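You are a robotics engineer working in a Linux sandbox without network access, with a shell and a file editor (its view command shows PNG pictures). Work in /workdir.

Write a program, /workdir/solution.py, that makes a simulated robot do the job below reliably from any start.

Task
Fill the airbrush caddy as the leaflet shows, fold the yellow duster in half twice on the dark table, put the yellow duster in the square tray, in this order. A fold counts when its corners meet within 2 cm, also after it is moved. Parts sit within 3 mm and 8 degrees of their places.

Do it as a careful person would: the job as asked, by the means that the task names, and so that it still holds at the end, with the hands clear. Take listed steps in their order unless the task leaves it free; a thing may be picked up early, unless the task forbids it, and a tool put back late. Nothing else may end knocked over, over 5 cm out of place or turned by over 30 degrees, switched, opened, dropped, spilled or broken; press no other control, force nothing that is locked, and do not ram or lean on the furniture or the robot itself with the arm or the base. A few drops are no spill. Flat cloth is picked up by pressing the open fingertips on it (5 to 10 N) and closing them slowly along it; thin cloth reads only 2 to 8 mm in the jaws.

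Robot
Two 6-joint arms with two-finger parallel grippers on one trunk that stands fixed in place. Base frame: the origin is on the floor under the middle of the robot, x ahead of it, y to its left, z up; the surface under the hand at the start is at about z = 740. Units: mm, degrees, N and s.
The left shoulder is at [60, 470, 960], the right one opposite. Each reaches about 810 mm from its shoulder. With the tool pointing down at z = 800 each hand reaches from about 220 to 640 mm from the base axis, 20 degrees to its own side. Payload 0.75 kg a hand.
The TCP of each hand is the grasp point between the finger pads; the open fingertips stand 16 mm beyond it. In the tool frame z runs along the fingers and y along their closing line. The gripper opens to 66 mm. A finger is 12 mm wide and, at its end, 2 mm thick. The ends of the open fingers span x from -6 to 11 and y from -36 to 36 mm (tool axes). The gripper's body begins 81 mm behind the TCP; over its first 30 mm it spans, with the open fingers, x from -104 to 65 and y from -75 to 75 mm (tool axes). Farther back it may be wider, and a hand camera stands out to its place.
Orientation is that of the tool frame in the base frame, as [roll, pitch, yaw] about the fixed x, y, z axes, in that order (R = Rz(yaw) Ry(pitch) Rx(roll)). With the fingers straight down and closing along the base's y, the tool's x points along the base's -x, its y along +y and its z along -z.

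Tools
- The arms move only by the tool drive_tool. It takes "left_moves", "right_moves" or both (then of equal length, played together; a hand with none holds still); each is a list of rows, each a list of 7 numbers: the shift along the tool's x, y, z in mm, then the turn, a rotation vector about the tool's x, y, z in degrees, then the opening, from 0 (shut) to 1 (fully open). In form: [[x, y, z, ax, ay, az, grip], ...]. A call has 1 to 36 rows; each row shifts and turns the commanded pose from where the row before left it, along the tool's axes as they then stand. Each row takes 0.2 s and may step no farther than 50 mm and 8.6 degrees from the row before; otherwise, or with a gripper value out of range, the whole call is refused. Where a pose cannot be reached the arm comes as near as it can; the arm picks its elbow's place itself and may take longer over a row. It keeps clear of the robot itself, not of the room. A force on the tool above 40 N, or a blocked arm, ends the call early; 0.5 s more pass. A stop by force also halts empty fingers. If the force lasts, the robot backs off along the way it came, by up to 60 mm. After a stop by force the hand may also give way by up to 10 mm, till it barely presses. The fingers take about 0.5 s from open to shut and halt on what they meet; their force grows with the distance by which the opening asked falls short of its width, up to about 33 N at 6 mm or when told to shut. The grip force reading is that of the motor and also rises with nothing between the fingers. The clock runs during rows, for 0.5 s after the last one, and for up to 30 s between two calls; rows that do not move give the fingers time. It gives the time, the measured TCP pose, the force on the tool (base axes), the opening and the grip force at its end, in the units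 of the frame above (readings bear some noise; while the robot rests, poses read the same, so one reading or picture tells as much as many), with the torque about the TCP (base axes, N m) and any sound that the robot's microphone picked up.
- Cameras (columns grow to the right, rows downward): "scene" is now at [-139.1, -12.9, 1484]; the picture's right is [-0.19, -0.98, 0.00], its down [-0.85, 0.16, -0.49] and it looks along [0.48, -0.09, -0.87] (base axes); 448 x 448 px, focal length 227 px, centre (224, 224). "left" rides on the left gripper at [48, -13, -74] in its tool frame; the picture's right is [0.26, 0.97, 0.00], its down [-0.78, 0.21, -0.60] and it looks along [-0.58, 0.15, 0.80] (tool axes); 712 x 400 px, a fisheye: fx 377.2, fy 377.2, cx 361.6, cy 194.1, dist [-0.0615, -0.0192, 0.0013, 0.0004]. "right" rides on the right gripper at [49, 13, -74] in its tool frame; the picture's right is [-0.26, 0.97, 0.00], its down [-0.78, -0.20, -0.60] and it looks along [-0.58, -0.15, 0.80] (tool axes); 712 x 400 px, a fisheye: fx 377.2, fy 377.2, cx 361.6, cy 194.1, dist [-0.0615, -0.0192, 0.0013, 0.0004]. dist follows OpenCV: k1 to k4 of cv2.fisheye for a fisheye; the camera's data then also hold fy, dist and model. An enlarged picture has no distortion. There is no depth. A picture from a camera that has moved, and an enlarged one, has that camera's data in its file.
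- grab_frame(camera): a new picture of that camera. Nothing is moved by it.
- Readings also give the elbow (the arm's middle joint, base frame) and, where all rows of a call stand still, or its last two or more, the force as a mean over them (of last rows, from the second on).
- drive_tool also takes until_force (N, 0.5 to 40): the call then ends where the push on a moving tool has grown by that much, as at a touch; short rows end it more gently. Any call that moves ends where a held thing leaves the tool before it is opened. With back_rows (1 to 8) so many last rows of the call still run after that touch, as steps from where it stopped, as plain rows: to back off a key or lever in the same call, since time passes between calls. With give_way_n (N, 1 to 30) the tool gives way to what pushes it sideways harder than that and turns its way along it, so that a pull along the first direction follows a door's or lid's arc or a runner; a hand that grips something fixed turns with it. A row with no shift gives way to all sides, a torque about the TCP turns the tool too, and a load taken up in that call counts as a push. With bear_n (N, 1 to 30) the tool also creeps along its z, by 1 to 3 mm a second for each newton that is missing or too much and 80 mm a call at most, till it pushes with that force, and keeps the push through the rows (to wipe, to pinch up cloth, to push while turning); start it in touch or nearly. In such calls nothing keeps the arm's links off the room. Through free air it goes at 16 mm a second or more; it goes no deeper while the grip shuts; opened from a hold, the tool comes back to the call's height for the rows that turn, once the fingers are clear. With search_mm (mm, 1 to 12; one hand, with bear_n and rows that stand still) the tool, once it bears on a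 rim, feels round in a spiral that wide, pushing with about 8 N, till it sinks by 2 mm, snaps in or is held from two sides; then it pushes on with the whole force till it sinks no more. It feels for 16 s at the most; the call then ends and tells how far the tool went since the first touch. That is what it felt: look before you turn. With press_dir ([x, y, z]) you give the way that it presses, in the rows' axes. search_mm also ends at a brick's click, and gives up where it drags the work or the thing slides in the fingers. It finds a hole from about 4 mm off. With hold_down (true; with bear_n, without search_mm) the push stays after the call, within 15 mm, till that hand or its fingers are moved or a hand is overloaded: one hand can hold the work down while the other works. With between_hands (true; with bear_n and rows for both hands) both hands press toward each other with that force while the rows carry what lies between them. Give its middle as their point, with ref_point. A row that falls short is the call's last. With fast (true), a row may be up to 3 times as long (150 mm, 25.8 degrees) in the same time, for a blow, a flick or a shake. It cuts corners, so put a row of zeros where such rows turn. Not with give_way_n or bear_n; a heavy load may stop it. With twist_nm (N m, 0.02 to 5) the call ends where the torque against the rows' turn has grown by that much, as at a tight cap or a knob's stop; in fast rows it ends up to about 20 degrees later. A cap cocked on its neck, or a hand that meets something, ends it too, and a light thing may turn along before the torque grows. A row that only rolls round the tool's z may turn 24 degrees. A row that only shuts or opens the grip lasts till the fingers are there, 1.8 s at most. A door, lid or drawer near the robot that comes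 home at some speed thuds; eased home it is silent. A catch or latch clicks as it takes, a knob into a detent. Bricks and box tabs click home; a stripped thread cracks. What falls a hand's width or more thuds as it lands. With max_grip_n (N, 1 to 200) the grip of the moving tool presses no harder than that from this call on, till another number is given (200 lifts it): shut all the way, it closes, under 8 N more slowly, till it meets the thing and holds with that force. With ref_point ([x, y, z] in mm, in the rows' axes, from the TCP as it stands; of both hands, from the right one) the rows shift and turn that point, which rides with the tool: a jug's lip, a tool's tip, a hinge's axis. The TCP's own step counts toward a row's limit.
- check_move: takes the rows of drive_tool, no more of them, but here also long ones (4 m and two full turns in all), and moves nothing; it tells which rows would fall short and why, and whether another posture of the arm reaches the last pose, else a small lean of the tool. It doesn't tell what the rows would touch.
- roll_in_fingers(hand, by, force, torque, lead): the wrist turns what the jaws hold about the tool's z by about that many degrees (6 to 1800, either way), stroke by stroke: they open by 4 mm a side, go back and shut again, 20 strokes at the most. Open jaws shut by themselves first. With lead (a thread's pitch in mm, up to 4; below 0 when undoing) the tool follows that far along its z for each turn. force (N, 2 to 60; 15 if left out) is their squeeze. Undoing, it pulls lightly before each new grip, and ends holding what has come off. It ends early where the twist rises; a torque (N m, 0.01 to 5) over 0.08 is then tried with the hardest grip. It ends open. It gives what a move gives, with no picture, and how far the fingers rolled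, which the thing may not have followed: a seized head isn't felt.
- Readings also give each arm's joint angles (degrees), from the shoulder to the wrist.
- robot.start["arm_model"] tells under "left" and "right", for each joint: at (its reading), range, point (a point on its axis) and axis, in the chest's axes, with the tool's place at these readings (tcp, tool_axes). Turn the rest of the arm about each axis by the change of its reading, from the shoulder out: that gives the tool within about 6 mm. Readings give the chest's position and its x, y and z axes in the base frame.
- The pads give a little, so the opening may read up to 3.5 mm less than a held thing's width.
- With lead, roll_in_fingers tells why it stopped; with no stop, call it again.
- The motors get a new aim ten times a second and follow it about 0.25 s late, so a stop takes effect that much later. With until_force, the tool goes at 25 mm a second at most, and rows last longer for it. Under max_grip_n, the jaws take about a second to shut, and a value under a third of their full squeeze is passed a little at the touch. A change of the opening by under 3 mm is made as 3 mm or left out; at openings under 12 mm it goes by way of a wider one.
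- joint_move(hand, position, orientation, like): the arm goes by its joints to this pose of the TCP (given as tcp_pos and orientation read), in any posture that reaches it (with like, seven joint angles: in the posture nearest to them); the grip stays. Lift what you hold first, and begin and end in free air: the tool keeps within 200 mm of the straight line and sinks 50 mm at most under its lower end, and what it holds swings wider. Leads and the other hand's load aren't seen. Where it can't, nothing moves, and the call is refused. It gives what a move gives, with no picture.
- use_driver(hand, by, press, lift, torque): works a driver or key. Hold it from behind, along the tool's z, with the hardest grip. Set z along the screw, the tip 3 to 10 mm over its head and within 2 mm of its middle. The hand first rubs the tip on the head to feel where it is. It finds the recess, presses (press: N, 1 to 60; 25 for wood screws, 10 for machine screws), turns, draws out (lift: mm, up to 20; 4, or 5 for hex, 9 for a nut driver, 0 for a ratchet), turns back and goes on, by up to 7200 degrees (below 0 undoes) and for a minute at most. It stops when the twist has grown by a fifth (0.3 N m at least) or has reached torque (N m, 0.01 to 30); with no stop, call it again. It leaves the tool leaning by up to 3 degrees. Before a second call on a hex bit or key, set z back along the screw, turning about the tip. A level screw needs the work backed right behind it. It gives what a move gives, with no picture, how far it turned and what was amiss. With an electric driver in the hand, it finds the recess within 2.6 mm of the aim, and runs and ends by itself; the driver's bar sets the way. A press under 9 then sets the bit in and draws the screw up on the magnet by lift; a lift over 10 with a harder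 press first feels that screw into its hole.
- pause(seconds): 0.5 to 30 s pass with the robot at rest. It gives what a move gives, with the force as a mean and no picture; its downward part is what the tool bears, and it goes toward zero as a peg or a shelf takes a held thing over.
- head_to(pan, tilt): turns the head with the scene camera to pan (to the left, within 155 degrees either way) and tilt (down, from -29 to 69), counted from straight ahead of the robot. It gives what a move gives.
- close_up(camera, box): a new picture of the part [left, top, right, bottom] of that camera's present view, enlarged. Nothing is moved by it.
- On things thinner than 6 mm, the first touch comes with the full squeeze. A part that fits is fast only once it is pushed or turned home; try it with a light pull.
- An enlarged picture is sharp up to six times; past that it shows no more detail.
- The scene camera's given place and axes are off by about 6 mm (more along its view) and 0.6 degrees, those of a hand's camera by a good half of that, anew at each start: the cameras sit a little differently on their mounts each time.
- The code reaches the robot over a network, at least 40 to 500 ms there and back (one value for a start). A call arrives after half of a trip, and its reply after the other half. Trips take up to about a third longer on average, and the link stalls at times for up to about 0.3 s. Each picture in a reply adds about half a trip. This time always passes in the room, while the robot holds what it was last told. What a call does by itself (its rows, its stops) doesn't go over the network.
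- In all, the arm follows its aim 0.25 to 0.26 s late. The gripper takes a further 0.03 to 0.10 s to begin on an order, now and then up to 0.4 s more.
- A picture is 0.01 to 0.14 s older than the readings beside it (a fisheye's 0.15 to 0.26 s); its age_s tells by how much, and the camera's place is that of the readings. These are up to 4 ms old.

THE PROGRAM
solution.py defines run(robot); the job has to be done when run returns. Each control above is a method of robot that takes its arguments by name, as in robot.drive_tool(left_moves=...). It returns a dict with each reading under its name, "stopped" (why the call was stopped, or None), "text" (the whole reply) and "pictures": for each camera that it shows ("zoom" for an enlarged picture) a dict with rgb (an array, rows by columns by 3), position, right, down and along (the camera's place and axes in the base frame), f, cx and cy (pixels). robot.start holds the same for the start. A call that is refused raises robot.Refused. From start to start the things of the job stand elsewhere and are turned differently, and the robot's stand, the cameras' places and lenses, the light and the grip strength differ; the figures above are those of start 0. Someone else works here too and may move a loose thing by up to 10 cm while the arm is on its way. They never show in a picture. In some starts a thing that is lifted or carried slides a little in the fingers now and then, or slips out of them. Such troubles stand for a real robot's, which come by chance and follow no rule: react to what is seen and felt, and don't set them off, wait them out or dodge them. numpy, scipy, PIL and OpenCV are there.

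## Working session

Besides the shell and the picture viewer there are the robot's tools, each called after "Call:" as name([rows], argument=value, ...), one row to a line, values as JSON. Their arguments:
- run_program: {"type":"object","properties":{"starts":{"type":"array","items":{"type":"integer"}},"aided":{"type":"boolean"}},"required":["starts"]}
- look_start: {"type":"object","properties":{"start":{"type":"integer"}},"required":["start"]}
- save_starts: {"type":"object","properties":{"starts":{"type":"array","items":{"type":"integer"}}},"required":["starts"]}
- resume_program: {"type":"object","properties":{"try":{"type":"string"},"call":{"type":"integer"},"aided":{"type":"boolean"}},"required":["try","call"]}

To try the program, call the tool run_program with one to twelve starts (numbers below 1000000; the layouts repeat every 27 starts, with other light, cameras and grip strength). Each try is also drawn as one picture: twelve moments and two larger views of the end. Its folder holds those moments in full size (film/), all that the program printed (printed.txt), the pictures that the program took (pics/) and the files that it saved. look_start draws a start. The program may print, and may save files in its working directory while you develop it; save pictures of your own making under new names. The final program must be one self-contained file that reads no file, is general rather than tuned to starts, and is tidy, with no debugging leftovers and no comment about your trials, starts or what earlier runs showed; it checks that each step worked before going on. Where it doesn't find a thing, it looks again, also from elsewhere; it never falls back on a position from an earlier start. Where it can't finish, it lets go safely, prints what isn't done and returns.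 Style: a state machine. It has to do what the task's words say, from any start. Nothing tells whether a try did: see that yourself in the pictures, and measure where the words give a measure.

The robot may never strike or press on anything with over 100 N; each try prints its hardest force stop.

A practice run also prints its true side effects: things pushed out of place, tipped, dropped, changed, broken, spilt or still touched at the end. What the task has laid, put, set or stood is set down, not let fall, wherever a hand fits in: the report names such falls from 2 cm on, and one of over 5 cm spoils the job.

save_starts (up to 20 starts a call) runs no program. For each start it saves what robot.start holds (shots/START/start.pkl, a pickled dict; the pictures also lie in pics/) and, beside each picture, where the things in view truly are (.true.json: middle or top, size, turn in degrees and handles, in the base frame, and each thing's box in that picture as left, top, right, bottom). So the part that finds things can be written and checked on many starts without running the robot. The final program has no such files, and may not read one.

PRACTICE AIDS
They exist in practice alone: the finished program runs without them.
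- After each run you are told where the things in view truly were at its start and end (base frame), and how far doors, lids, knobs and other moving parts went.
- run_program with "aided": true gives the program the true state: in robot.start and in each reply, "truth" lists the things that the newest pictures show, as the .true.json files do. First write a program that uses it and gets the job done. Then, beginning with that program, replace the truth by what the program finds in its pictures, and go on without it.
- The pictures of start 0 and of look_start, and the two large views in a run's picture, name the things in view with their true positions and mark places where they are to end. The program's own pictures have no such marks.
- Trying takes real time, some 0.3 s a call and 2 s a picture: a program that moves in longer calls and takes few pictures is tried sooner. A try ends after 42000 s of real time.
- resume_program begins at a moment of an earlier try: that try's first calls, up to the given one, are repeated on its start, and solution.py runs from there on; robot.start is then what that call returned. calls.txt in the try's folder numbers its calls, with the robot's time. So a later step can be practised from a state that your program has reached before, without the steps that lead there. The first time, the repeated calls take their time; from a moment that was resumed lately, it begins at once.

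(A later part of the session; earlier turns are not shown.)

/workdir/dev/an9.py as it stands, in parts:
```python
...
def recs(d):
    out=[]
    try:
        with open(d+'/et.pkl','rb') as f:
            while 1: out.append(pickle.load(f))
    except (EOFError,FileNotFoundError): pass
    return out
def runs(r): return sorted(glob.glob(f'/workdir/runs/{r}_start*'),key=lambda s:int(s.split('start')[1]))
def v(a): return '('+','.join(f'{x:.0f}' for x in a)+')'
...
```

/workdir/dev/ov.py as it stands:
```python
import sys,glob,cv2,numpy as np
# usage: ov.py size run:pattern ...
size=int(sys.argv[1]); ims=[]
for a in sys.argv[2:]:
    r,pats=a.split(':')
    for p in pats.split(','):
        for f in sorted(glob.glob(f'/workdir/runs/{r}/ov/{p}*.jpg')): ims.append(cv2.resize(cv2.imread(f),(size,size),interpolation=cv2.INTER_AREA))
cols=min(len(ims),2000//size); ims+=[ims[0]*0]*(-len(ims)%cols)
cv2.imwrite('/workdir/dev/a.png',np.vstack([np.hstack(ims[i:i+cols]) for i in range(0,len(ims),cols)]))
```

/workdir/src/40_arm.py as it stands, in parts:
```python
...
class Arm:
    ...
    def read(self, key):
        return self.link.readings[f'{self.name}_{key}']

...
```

View /workdir/dev/a.png

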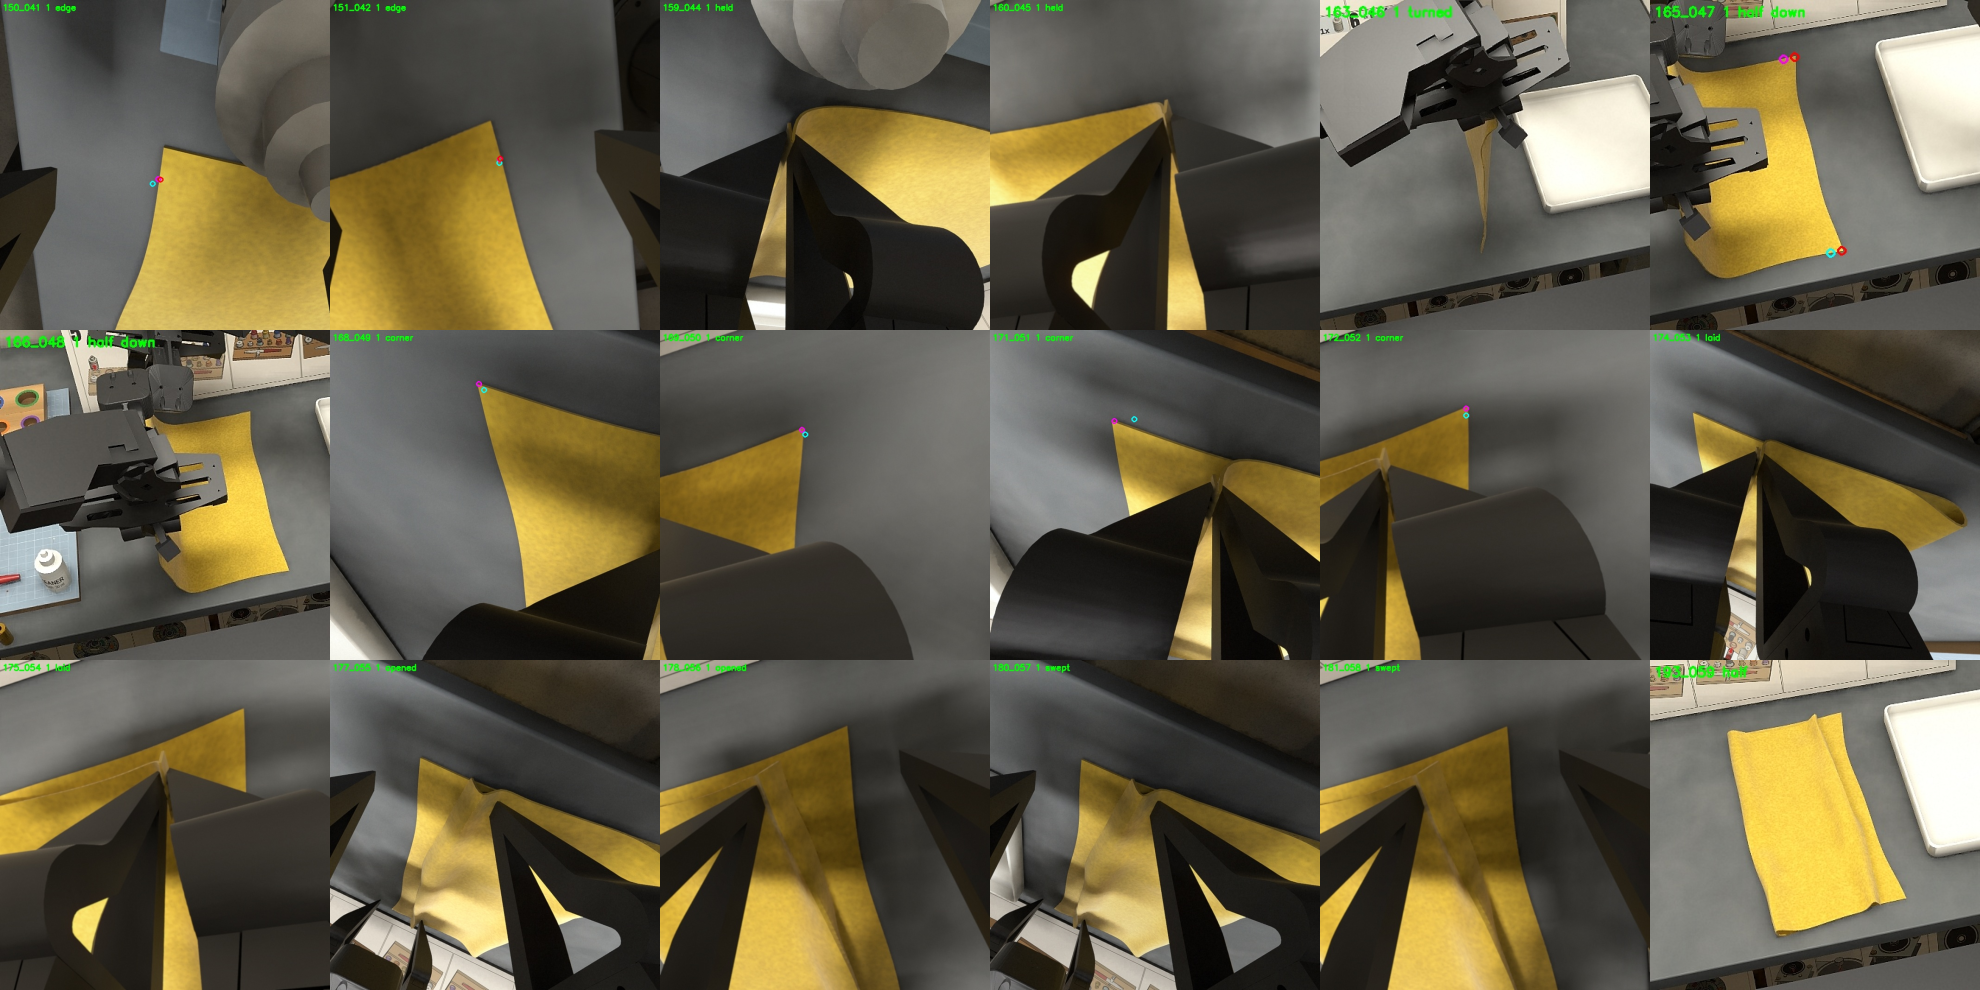

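```bash
cd /workdir/dev; python - <<'E'
from an9 import *
for d in runs('019'):
    R={r['tag']:r for r in recs(d)}
    if '1 laid' not in R: continue
    L=open(d+'/notes.txt').read().split('\n'); seen=[re.findall(r'-?\d+\.?\d*',l.split('[')[2])[1] for l in L if '] corner ' in l and 'not' not in l][:4]
    print(d[-3:],'bottom y: half down',v(R['1 half down']['c'][[1,0],1]),'seen',[round(float(x)) for x in seen],*[t+v(R['1 '+t]['c'][[1,0],1])+' tips'+v(R['1 '+t]['tips'][:,1])+v(R['1 '+t]['tips'][:,2]-740) for t in('laid','opened','swept')],'half',v(R['half']['c'][[1,0],1]))
E
python an9.py 019 '2 (before|held|risen|laid|opened|swept)|quarter|3 (held|over|laid|opened)|stowed' flip,follow,stow | grep -v "^    \[" | awk '/^==/{h=$0;next}{if(h){print h;h=""};print}'
```

```text
363 bottom y: half down (-1,6) seen [-1, 3, 4, 5] laid(23,19) tips(-19,-20)(3,7) opened(-5,-3) tips(-19,-16)(2,15) swept(52,54) tips(38,41)(2,15) half (53,54)
390 bottom y: half down (-112,-115) seen [-112, -108, -115, -110] laid(-138,-130) tips(-86,-78)(6,5) opened(-138,-133) tips(-113,-103)(12,3) swept(-175,-166) tips(-150,-137)(11,2) half (-173,-165)
417 bottom y: half down (-1,9) seen [-3, 9, -2, 13] laid(14,33) tips(-19,-5)(2,7) opened(10,34) tips(7,21)(2,15) swept(34,59) tips(30,46)(2,15) half (37,58)
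444 bottom y: half down (-120,-116) seen [-117, -117, -118, -120] laid(-133,-136) tips(-90,-93)(5,4) opened(-108,-112) tips(-91,-98)(11,3) swept(-165,-166) tips(-149,-151)(10,3) half (-163,-168)
471 bottom y: half down (-12,-18) seen [-14, -15, -8, -18] laid(11,-13) tips(-38,-49)(2,6) opened(-16,-36) tips(-37,-46)(2,10) swept(46,28) tips(26,18)(2,10) half (48,28)
498 bottom y: half down (-110,-112) seen [-120, -116, -119, -119] laid(-133,-137) tips(-98,-102)(5,5) opened(-133,-139) tips(-125,-129)(11,4) swept(-158,-162) tips(-149,-152)(11,4) half (-156,-163)
525 bottom y: half down (2,7) seen [-3, 7, -1, 9] laid(17,25) tips(-24,-16)(3,7) opened(15,28) tips(2,11)(2,13) swept(43,57) tips(31,42)(2,12) half (44,55)
579 bottom y: half down (9,-2) seen [4, -1, 6, 1] laid(25,15) tips(-12,-18)(3,7) opened(-2,-11) tips(-10,-17)(3,13) swept(48,42) tips(40,35)(2,13) half (50,40)
606 bottom y: half down (-126,-101) seen [-121, -99, -119, -108] laid(-135,-136) tips(-94,-84)(6,4) opened(-136,-134) tips(-121,-112)(11,3) swept(-168,-165) tips(-153,-142)(11,3) half (-166,-168)
633 bottom y: half down (-9,-10) seen [-12, -11, -9, -8] laid(13,7) tips(-37,-38)(3,6) opened(9,9) tips(-10,-12)(3,11) swept(45,44) tips(26,24)(3,10) half (48,43)
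660 bottom y: half down (-107,-109) seen [-108, -108, -115, -108] laid(-135,-121) tips(-95,-86)(6,5) opened(-111,-103) tips(-96,-90)(11,4) swept(-164,-153) tips(-149,-140)(11,3) half (-164,-153)
== 390 flip=False follow=1 stow=1
   2 before  (532,-165,741) (-12,31,2) (-262,29,0) (-258,-8,0) ALL 264 [39.9, 39.9]
   2 held    (528,-165,741) (-11,30,2) (-257,31,32) (-228,6,18) ALL 261 [3.8, 1.8]
   2 risen   (470,-173,741) (-11,31,2) (-191,34,138) (-173,13,118) ALL 238 [3.8, 1.8]
   2 laid    (477,-174,741) (-9,18,4) (-56,42,34) (-38,25,8) ALL 78 [3.8, 1.8]
   2 opened  (477,-174,741) (-9,16,2) (11,44,12) (-31,26,19) ALL 47 [59.8, 59.8]
   2 swept   (509,-162,741) (-12,12,2) (1,45,10) (-36,17,17) ALL 47 [59.8, 59.8]
   quarter   (505,-164,741) (-12,12,2) (3,45,10) (-34,19,19) ALL 46 [65.8, 65.8]
   3 held    (511,-147,741) (-13,9,2) (-2,41,9) (-37,12,19) ALL 47 [65.8, 3.1]
   3 over tray (515,-312,745) (-20,-22,16) (0,2,5) (8,-11,40) ALL 42 [65.8, 3.1]
   3 laid    (499,-327,745) (-19,-11,1) (-1,20,6) (-30,0,19) ALL 38 [65.8, 3.1]
   3 opened  (500,-327,745) (-18,-10,1) (-2,21,6) (-31,0,19) ALL 38 [65.8, 59.8]
   stowed    (500,-327,745) (-18,-11,2) (-2,21,6) (-31,0,19) ALL 38 [65.8, 65.8]
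== 417 flip=True follow=1 stow=1
   2 before  (535,58,741) (-4,-25,16) (-257,-39,13) (-259,-21,0) ALL 260 [45.9, 45.6]
   2 held    (532,52,741) (-5,-26,16) (-225,-27,39) (-225,-16,15) ALL 230 [2.5, 3.1]
   2 risen   (472,38,741) (-5,-26,16) (-166,-11,142) (-166,0,119) ALL 219 [2.5, 3.1]
   2 laid    (485,47,741) (0,-16,12) (-45,-28,35) (-47,-16,13) ALL 64 [2.5, 3.1]
   2 opened  (490,51,741) (3,-13,7) (-50,-47,24) (-54,-47,7) ALL 73 [59.9, 59.4]
   2 swept   (522,55,741) (4,-15,11) (-49,-48,24) (-53,-48,7) ALL 73 [59.9, 59.4]
   quarter   (523,56,741) (3,-15,11) (-47,-43,23) (-53,-45,7) ALL 70 [65.8, 65.5]
   3 held    (536,58,741) (3,-16,11) (-50,-41,26) (-67,-43,13) ALL 81 [65.8, 5.0]
   3 over tray (472,-227,745) (16,-21,2) (59,-15,-2) (66,-9,23) ALL 70 [65.8, 4.8]
   3 laid    (471,-229,745) (4,-17,1) (39,-16,0) (24,-7,16) ALL 42 [65.8, 4.8]
   3 opened  (471,-229,745) (4,-16,1) (39,-16,0) (23,-7,17) ALL 42 [65.8, 60.2]
   stowed    (471,-229,745) (5,-16,1) (38,-15,0) (20,-6,17) ALL 41 [65.8, 66.1]
== 444 flip=False follow=0 stow=1
   2 before  (529,-168,741) (-2,36,2) (-255,28,2) (-257,5,0) ALL 257 [46.1, 45.8]
   2 held    (524,-165,741) (-3,33,2) (-234,33,43) (-216,9,27) ALL 240 [3.4, 2.4]
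   2 risen   (465,-177,741) (-3,32,3) (-170,43,137) (-157,23,129) ALL 223 [3.4, 2.4]
   2 laid    (463,-190,741) (2,30,4) (-18,47,27) (-30,30,17) ALL 57 [3.4, 2.6]
   2 opened  (463,-184,741) (-1,28,3) (14,55,12) (-34,25,25) ALL 58 [60.0, 59.8]
   2 swept   (484,-194,741) (10,25,3) (33,47,12) (-13,28,22) ALL 59 [60.2, 59.8]
   quarter   (485,-194,741) (7,23,2) (32,46,11) (-15,30,23) ALL 57 [65.9, 65.8]
   3 held    (493,-194,741) (9,22,2) (33,44,11) (-15,30,24) ALL 56 [65.9, 8.8]
   3 over tray (427,-329,745) (41,-6,7) (62,17,1) (83,-25,40) ALL 95 [65.9, 9.0]
   3 laid    (429,-331,745) (50,-12,0) (58,13,3) (28,-14,40) ALL 60 [65.9, 9.0]
   3 opened  (429,-331,745) (50,-12,0) (59,13,2) (32,-15,40) ALL 60 [65.9, 59.5]
   stowed    (429,-331,745) (50,-12,0) (59,13,2) (32,-15,40) ALL 60 [65.9, 65.9]
== 471 flip=True follow=0 stow=2
   quarter   (545,28,741) (-12,-46,7) (-258,-30,15) (-258,20,0) ALL 260 [66.1, 66.1]
   3 held    (550,35,741) (-21,-46,6) (-255,-28,16) (-260,22,0) ALL 261 [66.1, 2.2]
   3 over tray (523,-135,741) (-10,-27,18) (-182,-36,8) (-194,-6,0) ALL 194 [66.1, 2.2]
   3 laid    (517,-188,772) (1,-45,-10) (-170,-35,-24) (-179,-12,-3) ALL 183 [66.1, 2.2]
   3 opened  (517,-190,773) (1,-43,-12) (-169,-33,-26) (-179,-10,-5) ALL 183 [66.1, 60.2]
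   stowed    (517,-190,773) (1,-43,-12) (-169,-32,-26) (-179,-10,-5) ALL 183 [66.1, 66.1]
== 525 flip=True follow=1 stow=2
   2 before  (521,55,741) (-4,-28,16) (-256,-37,14) (-259,-11,0) ALL 259 [40.0, 39.6]
   2 held    (515,61,741) (-3,-29,16) (-230,-35,40) (-228,-24,15) ALL 236 [2.5, 2.3]
   2 risen   (454,66,741) (-3,-30,15) (-171,-40,143) (-166,-27,118) ALL 226 [2.5, 2.2]
   2 laid    (454,74,741) (-3,-15,10) (-35,-30,34) (-32,-16,10) ALL 57 [2.5, 2.2]
   2 opened  (455,73,741) (-2,-20,14) (3,-30,24) (-32,-16,20) ALL 41 [60.1, 60.3]
   2 swept   (468,74,741) (1,-16,10) (12,-26,10) (-14,-18,21) ALL 31 [60.1, 60.3]
   quarter   (468,74,741) (0,-17,11) (12,-26,2) (-18,-20,21) ALL 36 [66.1, 66.1]
   3 held    (458,75,741) (0,-16,12) (13,-23,1) (-14,-24,23) ALL 36 [66.1, 3.8]
   3 over tray (465,-166,761) (-6,-25,15) (5,-33,-2) (-16,-34,21) ALL 43 [66.1, 3.8]
   3 laid    (450,-201,745) (-1,-24,13) (13,-36,0) (-9,-32,21) ALL 39 [66.1, 3.8]
   3 opened  (450,-201,745) (-1,-23,12) (14,-34,0) (-11,-31,21) ALL 39 [66.1, 59.8]
   stowed    (450,-201,745) (-1,-23,12) (14,-34,0) (-11,-31,21) ALL 39 [66.1, 65.7]
== 552 flip=False follow=0 stow=1
   2 before  (403,-136,741) (-65,26,11) (-149,139,4) (-32,56,1) ALL 204 [40.1, 39.8]
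   2 held    (394,-137,741) (-61,30,13) (-127,114,22) (-29,59,3) ALL 172 [0.0, 1.4]
== 579 flip=True follow=0 stow=1
   quarter   (541,40,741) (-5,-22,15) (-258,-10,13) (-258,10,0) ALL 259 [65.8, 65.5]
   3 held    (550,37,741) (-6,-21,15) (-255,-4,19) (-254,11,0) ALL 256 [65.8, 1.8]
   3 over tray (519,-159,741) (53,-107,4) (59,-102,257) (78,-185,94) ALL 283 [65.8, 1.8]
   3 laid    (553,-170,742) (16,-121,18) (-221,-76,32) (-77,-217,3) ALL 242 [65.8, 1.8]
   3 opened  (534,-180,741) (9,-123,16) (-230,-64,14) (-87,-209,4) ALL 246 [65.8, 60.1]
   stowed    (533,-180,741) (9,-122,16) (-230,-65,14) (-87,-209,4) ALL 246 [65.8, 66.0]
== 606 flip=False follow=1 stow=1
   2 before  (555,-168,741) (0,45,2) (-250,32,2) (-256,2,0) ALL 260 [45.8, 46.1]
   2 held    (551,-169,741) (0,45,2) (-244,40,16) (-217,13,25) ALL 248 [8.4, 2.4]
   2 risen   (492,-184,741) (-1,44,4) (-184,47,124) (-160,27,125) ALL 227 [8.4, 2.4]
   2 laid    (504,-190,741) (1,40,6) (-41,51,30) (-43,32,13) ALL 72 [8.4, 2.4]
   2 opened  (508,-189,741) (1,36,3) (-3,53,16) (-44,26,19) ALL 55 [60.0, 60.5]
   2 swept   (543,-187,741) (2,35,4) (-2,52,16) (-45,26,17) ALL 55 [60.0, 60.7]
   quarter   (545,-186,741) (2,35,3) (-2,50,13) (-36,25,20) ALL 52 [66.0, 66.0]
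   3 held    (542,-188,741) (6,35,3) (3,51,13) (-35,27,18) ALL 53 [66.0, 3.1]
   3 over tray (485,-295,745) (25,-30,11) (34,-15,18) (48,-44,47) ALL 80 [66.0, 3.1]
   3 laid    (488,-303,745) (13,-30,5) (13,-14,18) (-18,-45,19) ALL 52 [66.0, 3.1]
   3 opened  (488,-303,745) (13,-29,4) (14,-14,18) (-20,-47,20) ALL 55 [66.0, 60.2]
   stowed    (488,-303,745) (13,-29,4) (14,-14,18) (-20,-47,20) ALL 55 [66.0, 66.0]
== 660 flip=False follow=0 stow=1
   2 before  (536,-153,741) (-6,30,3) (-258,17,1) (-256,-11,0) ALL 259 [39.8, 40.0]
   2 held    (524,-180,741) (-3,28,3) (-253,53,27) (-218,32,18) ALL 260 [2.6, 2.1]
   2 risen   (465,-185,741) (-7,27,3) (-189,56,127) (-162,36,116) ALL 234 [2.6, 2.1]
   2 laid    (465,-197,741) (1,18,7) (-26,53,30) (-28,36,6) ALL 66 [2.6, 2.1]
   2 opened  (468,-196,741) (-4,18,2) (17,64,15) (-37,30,15) ALL 68 [60.1, 59.8]
   2 swept   (523,-193,741) (-4,18,3) (17,63,14) (-36,30,14) ALL 67 [60.3, 60.1]
   quarter   (524,-192,741) (-5,18,3) (16,64,12) (-39,30,16) ALL 67 [66.0, 65.8]
   3 held    (516,-197,741) (0,17,2) (29,61,10) (-33,34,16) ALL 68 [66.0, 3.1]
   3 over tray (448,-284,745) (27,-48,9) (64,-29,6) (51,-64,57) ALL 100 [66.0, 3.1]
   3 laid    (462,-301,754) (17,-26,-9) (25,-17,29) (-21,-50,11) ALL 59 [66.0, 3.1]
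   3 opened  (461,-303,757) (21,-26,-12) (42,-17,18) (-6,-52,20) ALL 59 [66.0, 59.5]
   stowed    (461,-303,757) (23,-28,-12) (44,-20,13) (-7,-52,20) ALL 61 [66.0, 65.5]
```

```bash
cd /workdir/dev; python ov.py 330 019_start444:'*_c_half,*_c_2_edge,*_c_2_held,*_c_2_risen,*_c_2_laid,*_c_2_opened,*_c_quarter,*_c_3_held,*_c_3_over,*_c_3_laid,*_c_stowed' 019_start417:'*_c_half,*_c_quarter,*_c_stowed' 019_start363:'*_c_half,*_c_2_edge' 019_start498:'*_c_half,*_c_2_edge'
```

```text
(no output)
```

View /workdir/dev/a.png

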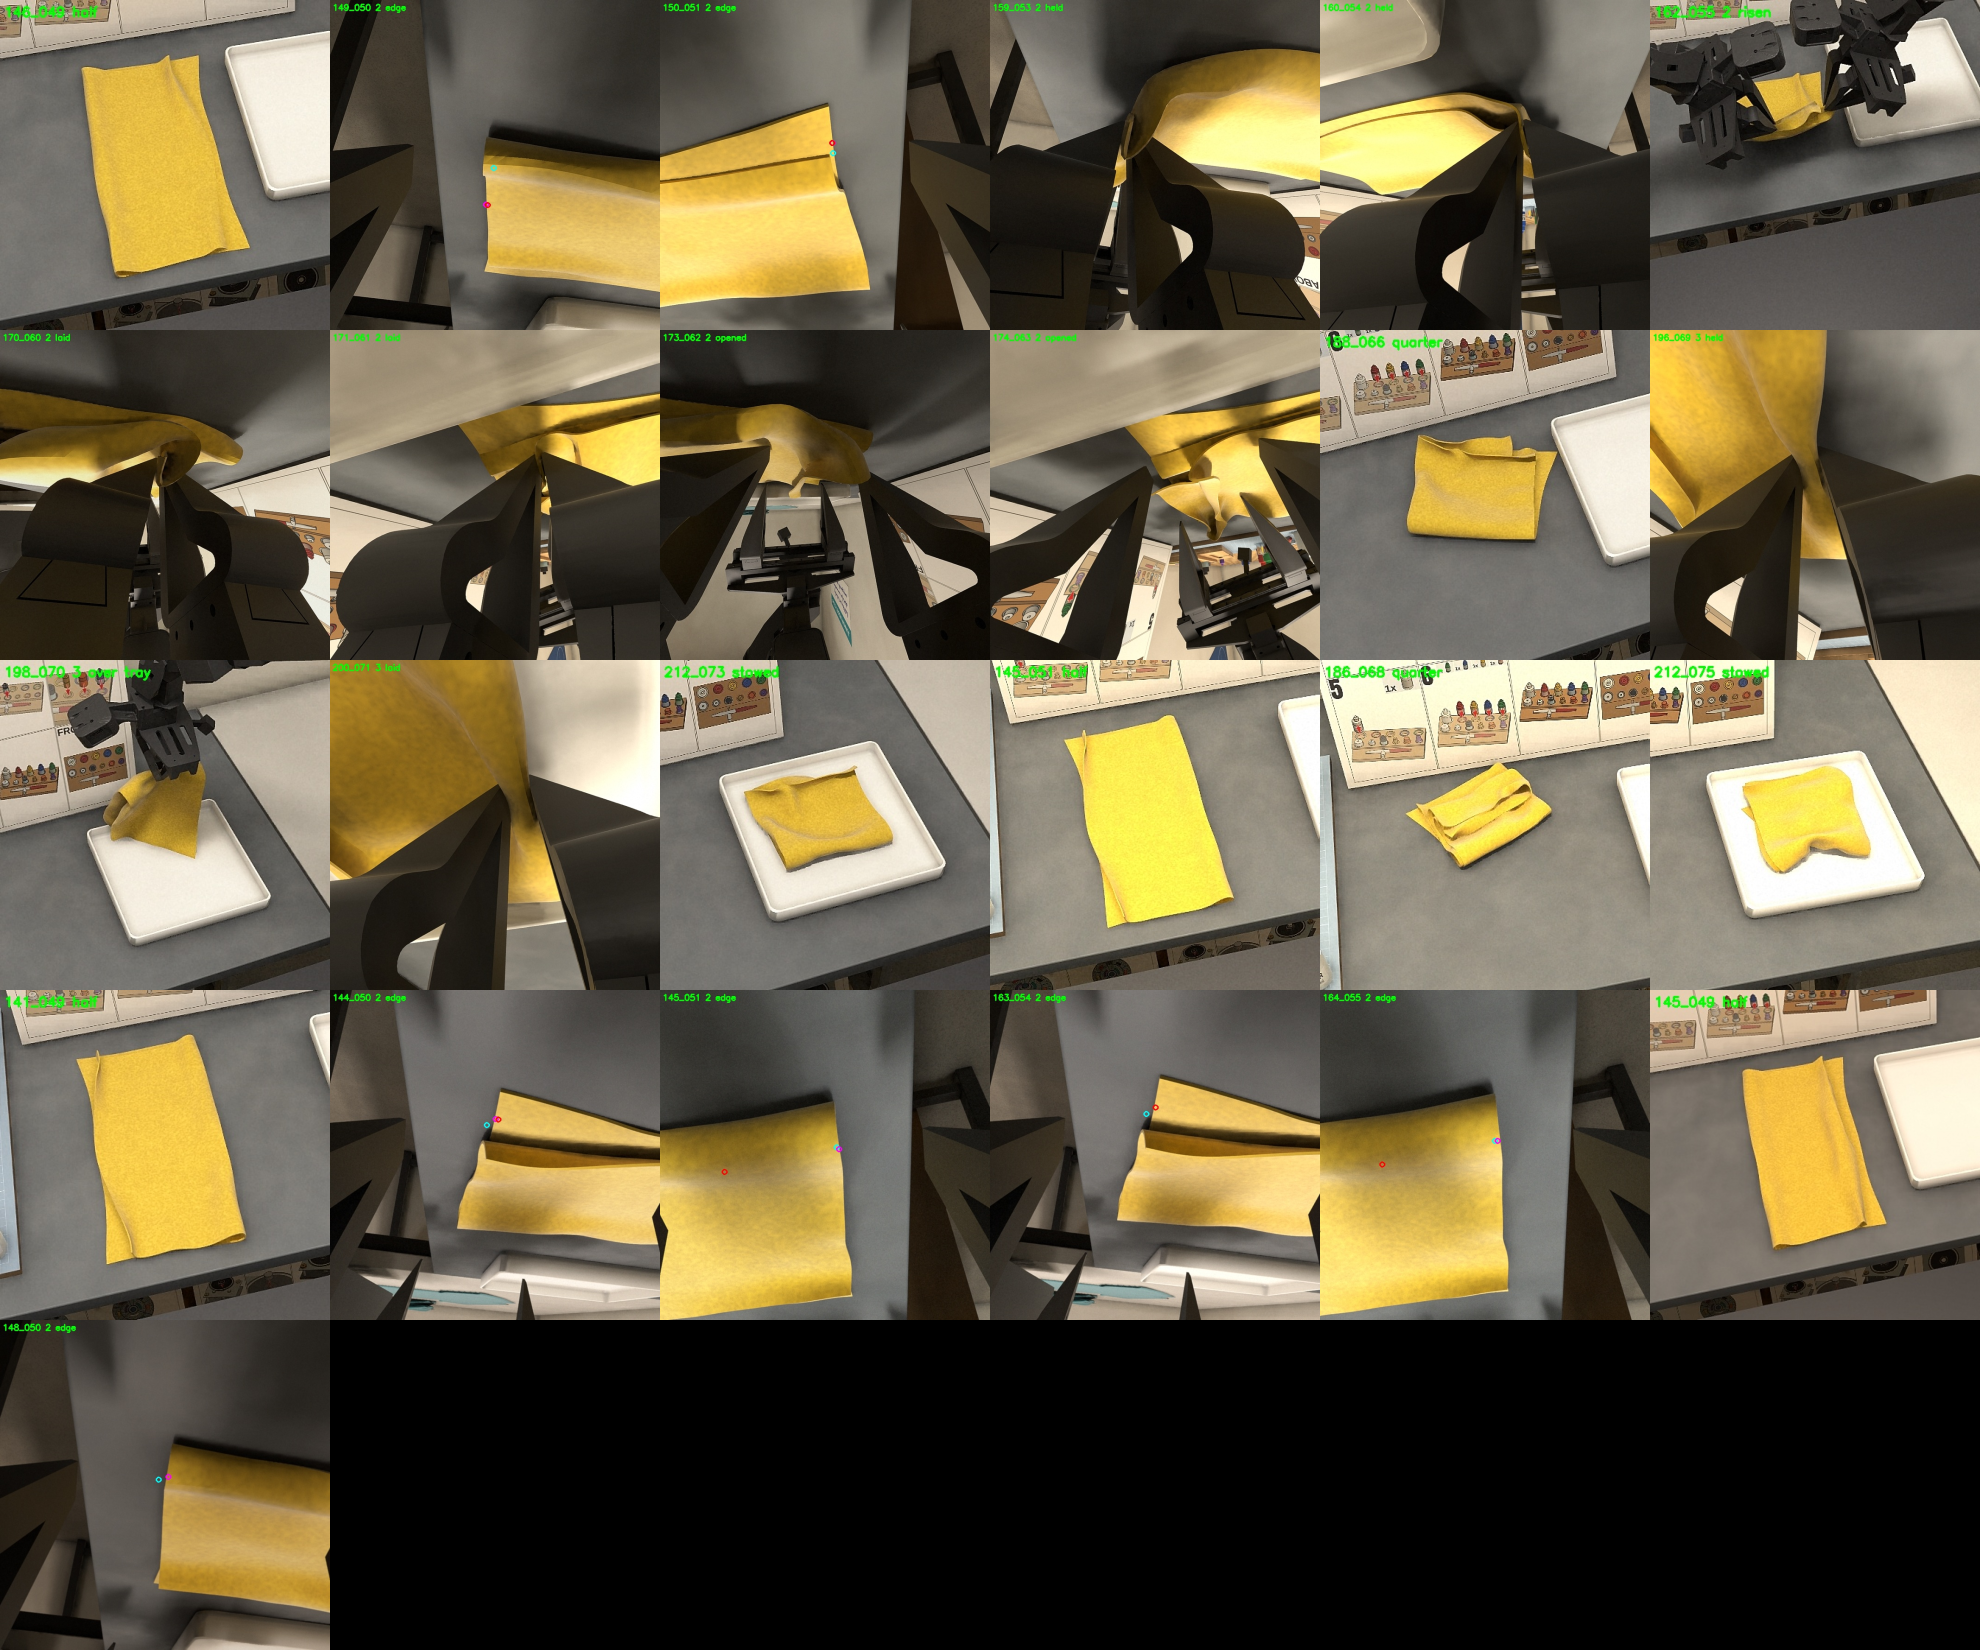

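```bash
cd /workdir/dev; python ov.py 490 019_start579:'*_c_1_laid,*_c_1_opened' 019_start525:'*_c_1_opened' 019_start444:'*_c_1_opened' ; python - <<'E'
from an9 import *
import glob
rows=[]
for d in runs('018'):
    for k,r in enumerate(recs(d)):
        if r['tag']!='one' or k>1: continue
        for h in (0,1):
            i=r['groups'][h][0]; a=r['ahead']
            if r['held'][i][2]>750: rows.append((r['opening'],r['tilt'],r['stroke'],r['release'],r['rtilt'],round(r['jaws'][h],1),round((r['held'][i]-r['at'][h])@a),round((r['held'][i]-r['at'][h])[2]),round((r['after'][i]-r['let'][h])@a),round(r['after'][i][2]-741)))
print('open tilt stroke rel rtilt jaws held_a held_z | after_a after_z')
for x in sorted(rows): print(*x)
E
```

```text
open tilt stroke rel rtilt jaws held_a held_z | after_a after_z
24 6 0 12 20 1.8 0 2 22 2
24 6 0 12 20 1.8 2 10 21 6
24 6 12 12 0 0.8 2 -1 4 10
24 6 20 20 -25 1.1 1 0 11 9
24 6 20 20 -25 1.6 3 0 16 2
24 12 0 20 20 1.8 8 -2 17 12
24 12 12 20 20 1.1 -1 3 4 6
24 20 20 20 -25 1.5 0 -4 20 0
32 0 12 12 -25 2.6 1 7 29 0
32 0 12 12 -25 3.2 3 12 29 12
32 6 12 12 0 0.6 0 8 9 18
32 6 12 12 0 0.8 -1 7 9 9
32 12 0 12 0 0.0 0 2 -3 4
32 12 0 12 20 0.0 -3 0 30 3
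32 12 0 12 20 2.6 0 4 11 15
32 12 20 12 0 0.9 3 1 9 1
32 12 20 12 0 1.3 0 -4 10 0
44 0 12 12 0 2.5 9 -6 25 0
44 0 12 12 0 2.7 2 1 20 0
44 0 12 20 -25 1.9 4 3 48 1
44 0 12 20 -25 2.9 1 0 22 0
44 12 20 20 4 1.6 1 10 8 10
44 12 20 20 4 2.0 7 0 16 0
56 0 12 12 0 2.9 1 -2 38 0
56 0 12 12 0 7.8 1 7 19 57
56 0 20 12 20 2.4 0 0 3 0
56 0 20 12 20 2.6 3 -3 23 1
56 12 0 12 -25 2.3 -1 -1 35 2
56 12 0 12 -25 2.3 3 2 28 8
56 12 12 12 0 1.8 2 11 10 7
56 20 0 20 20 2.1 2 0 13 1
```

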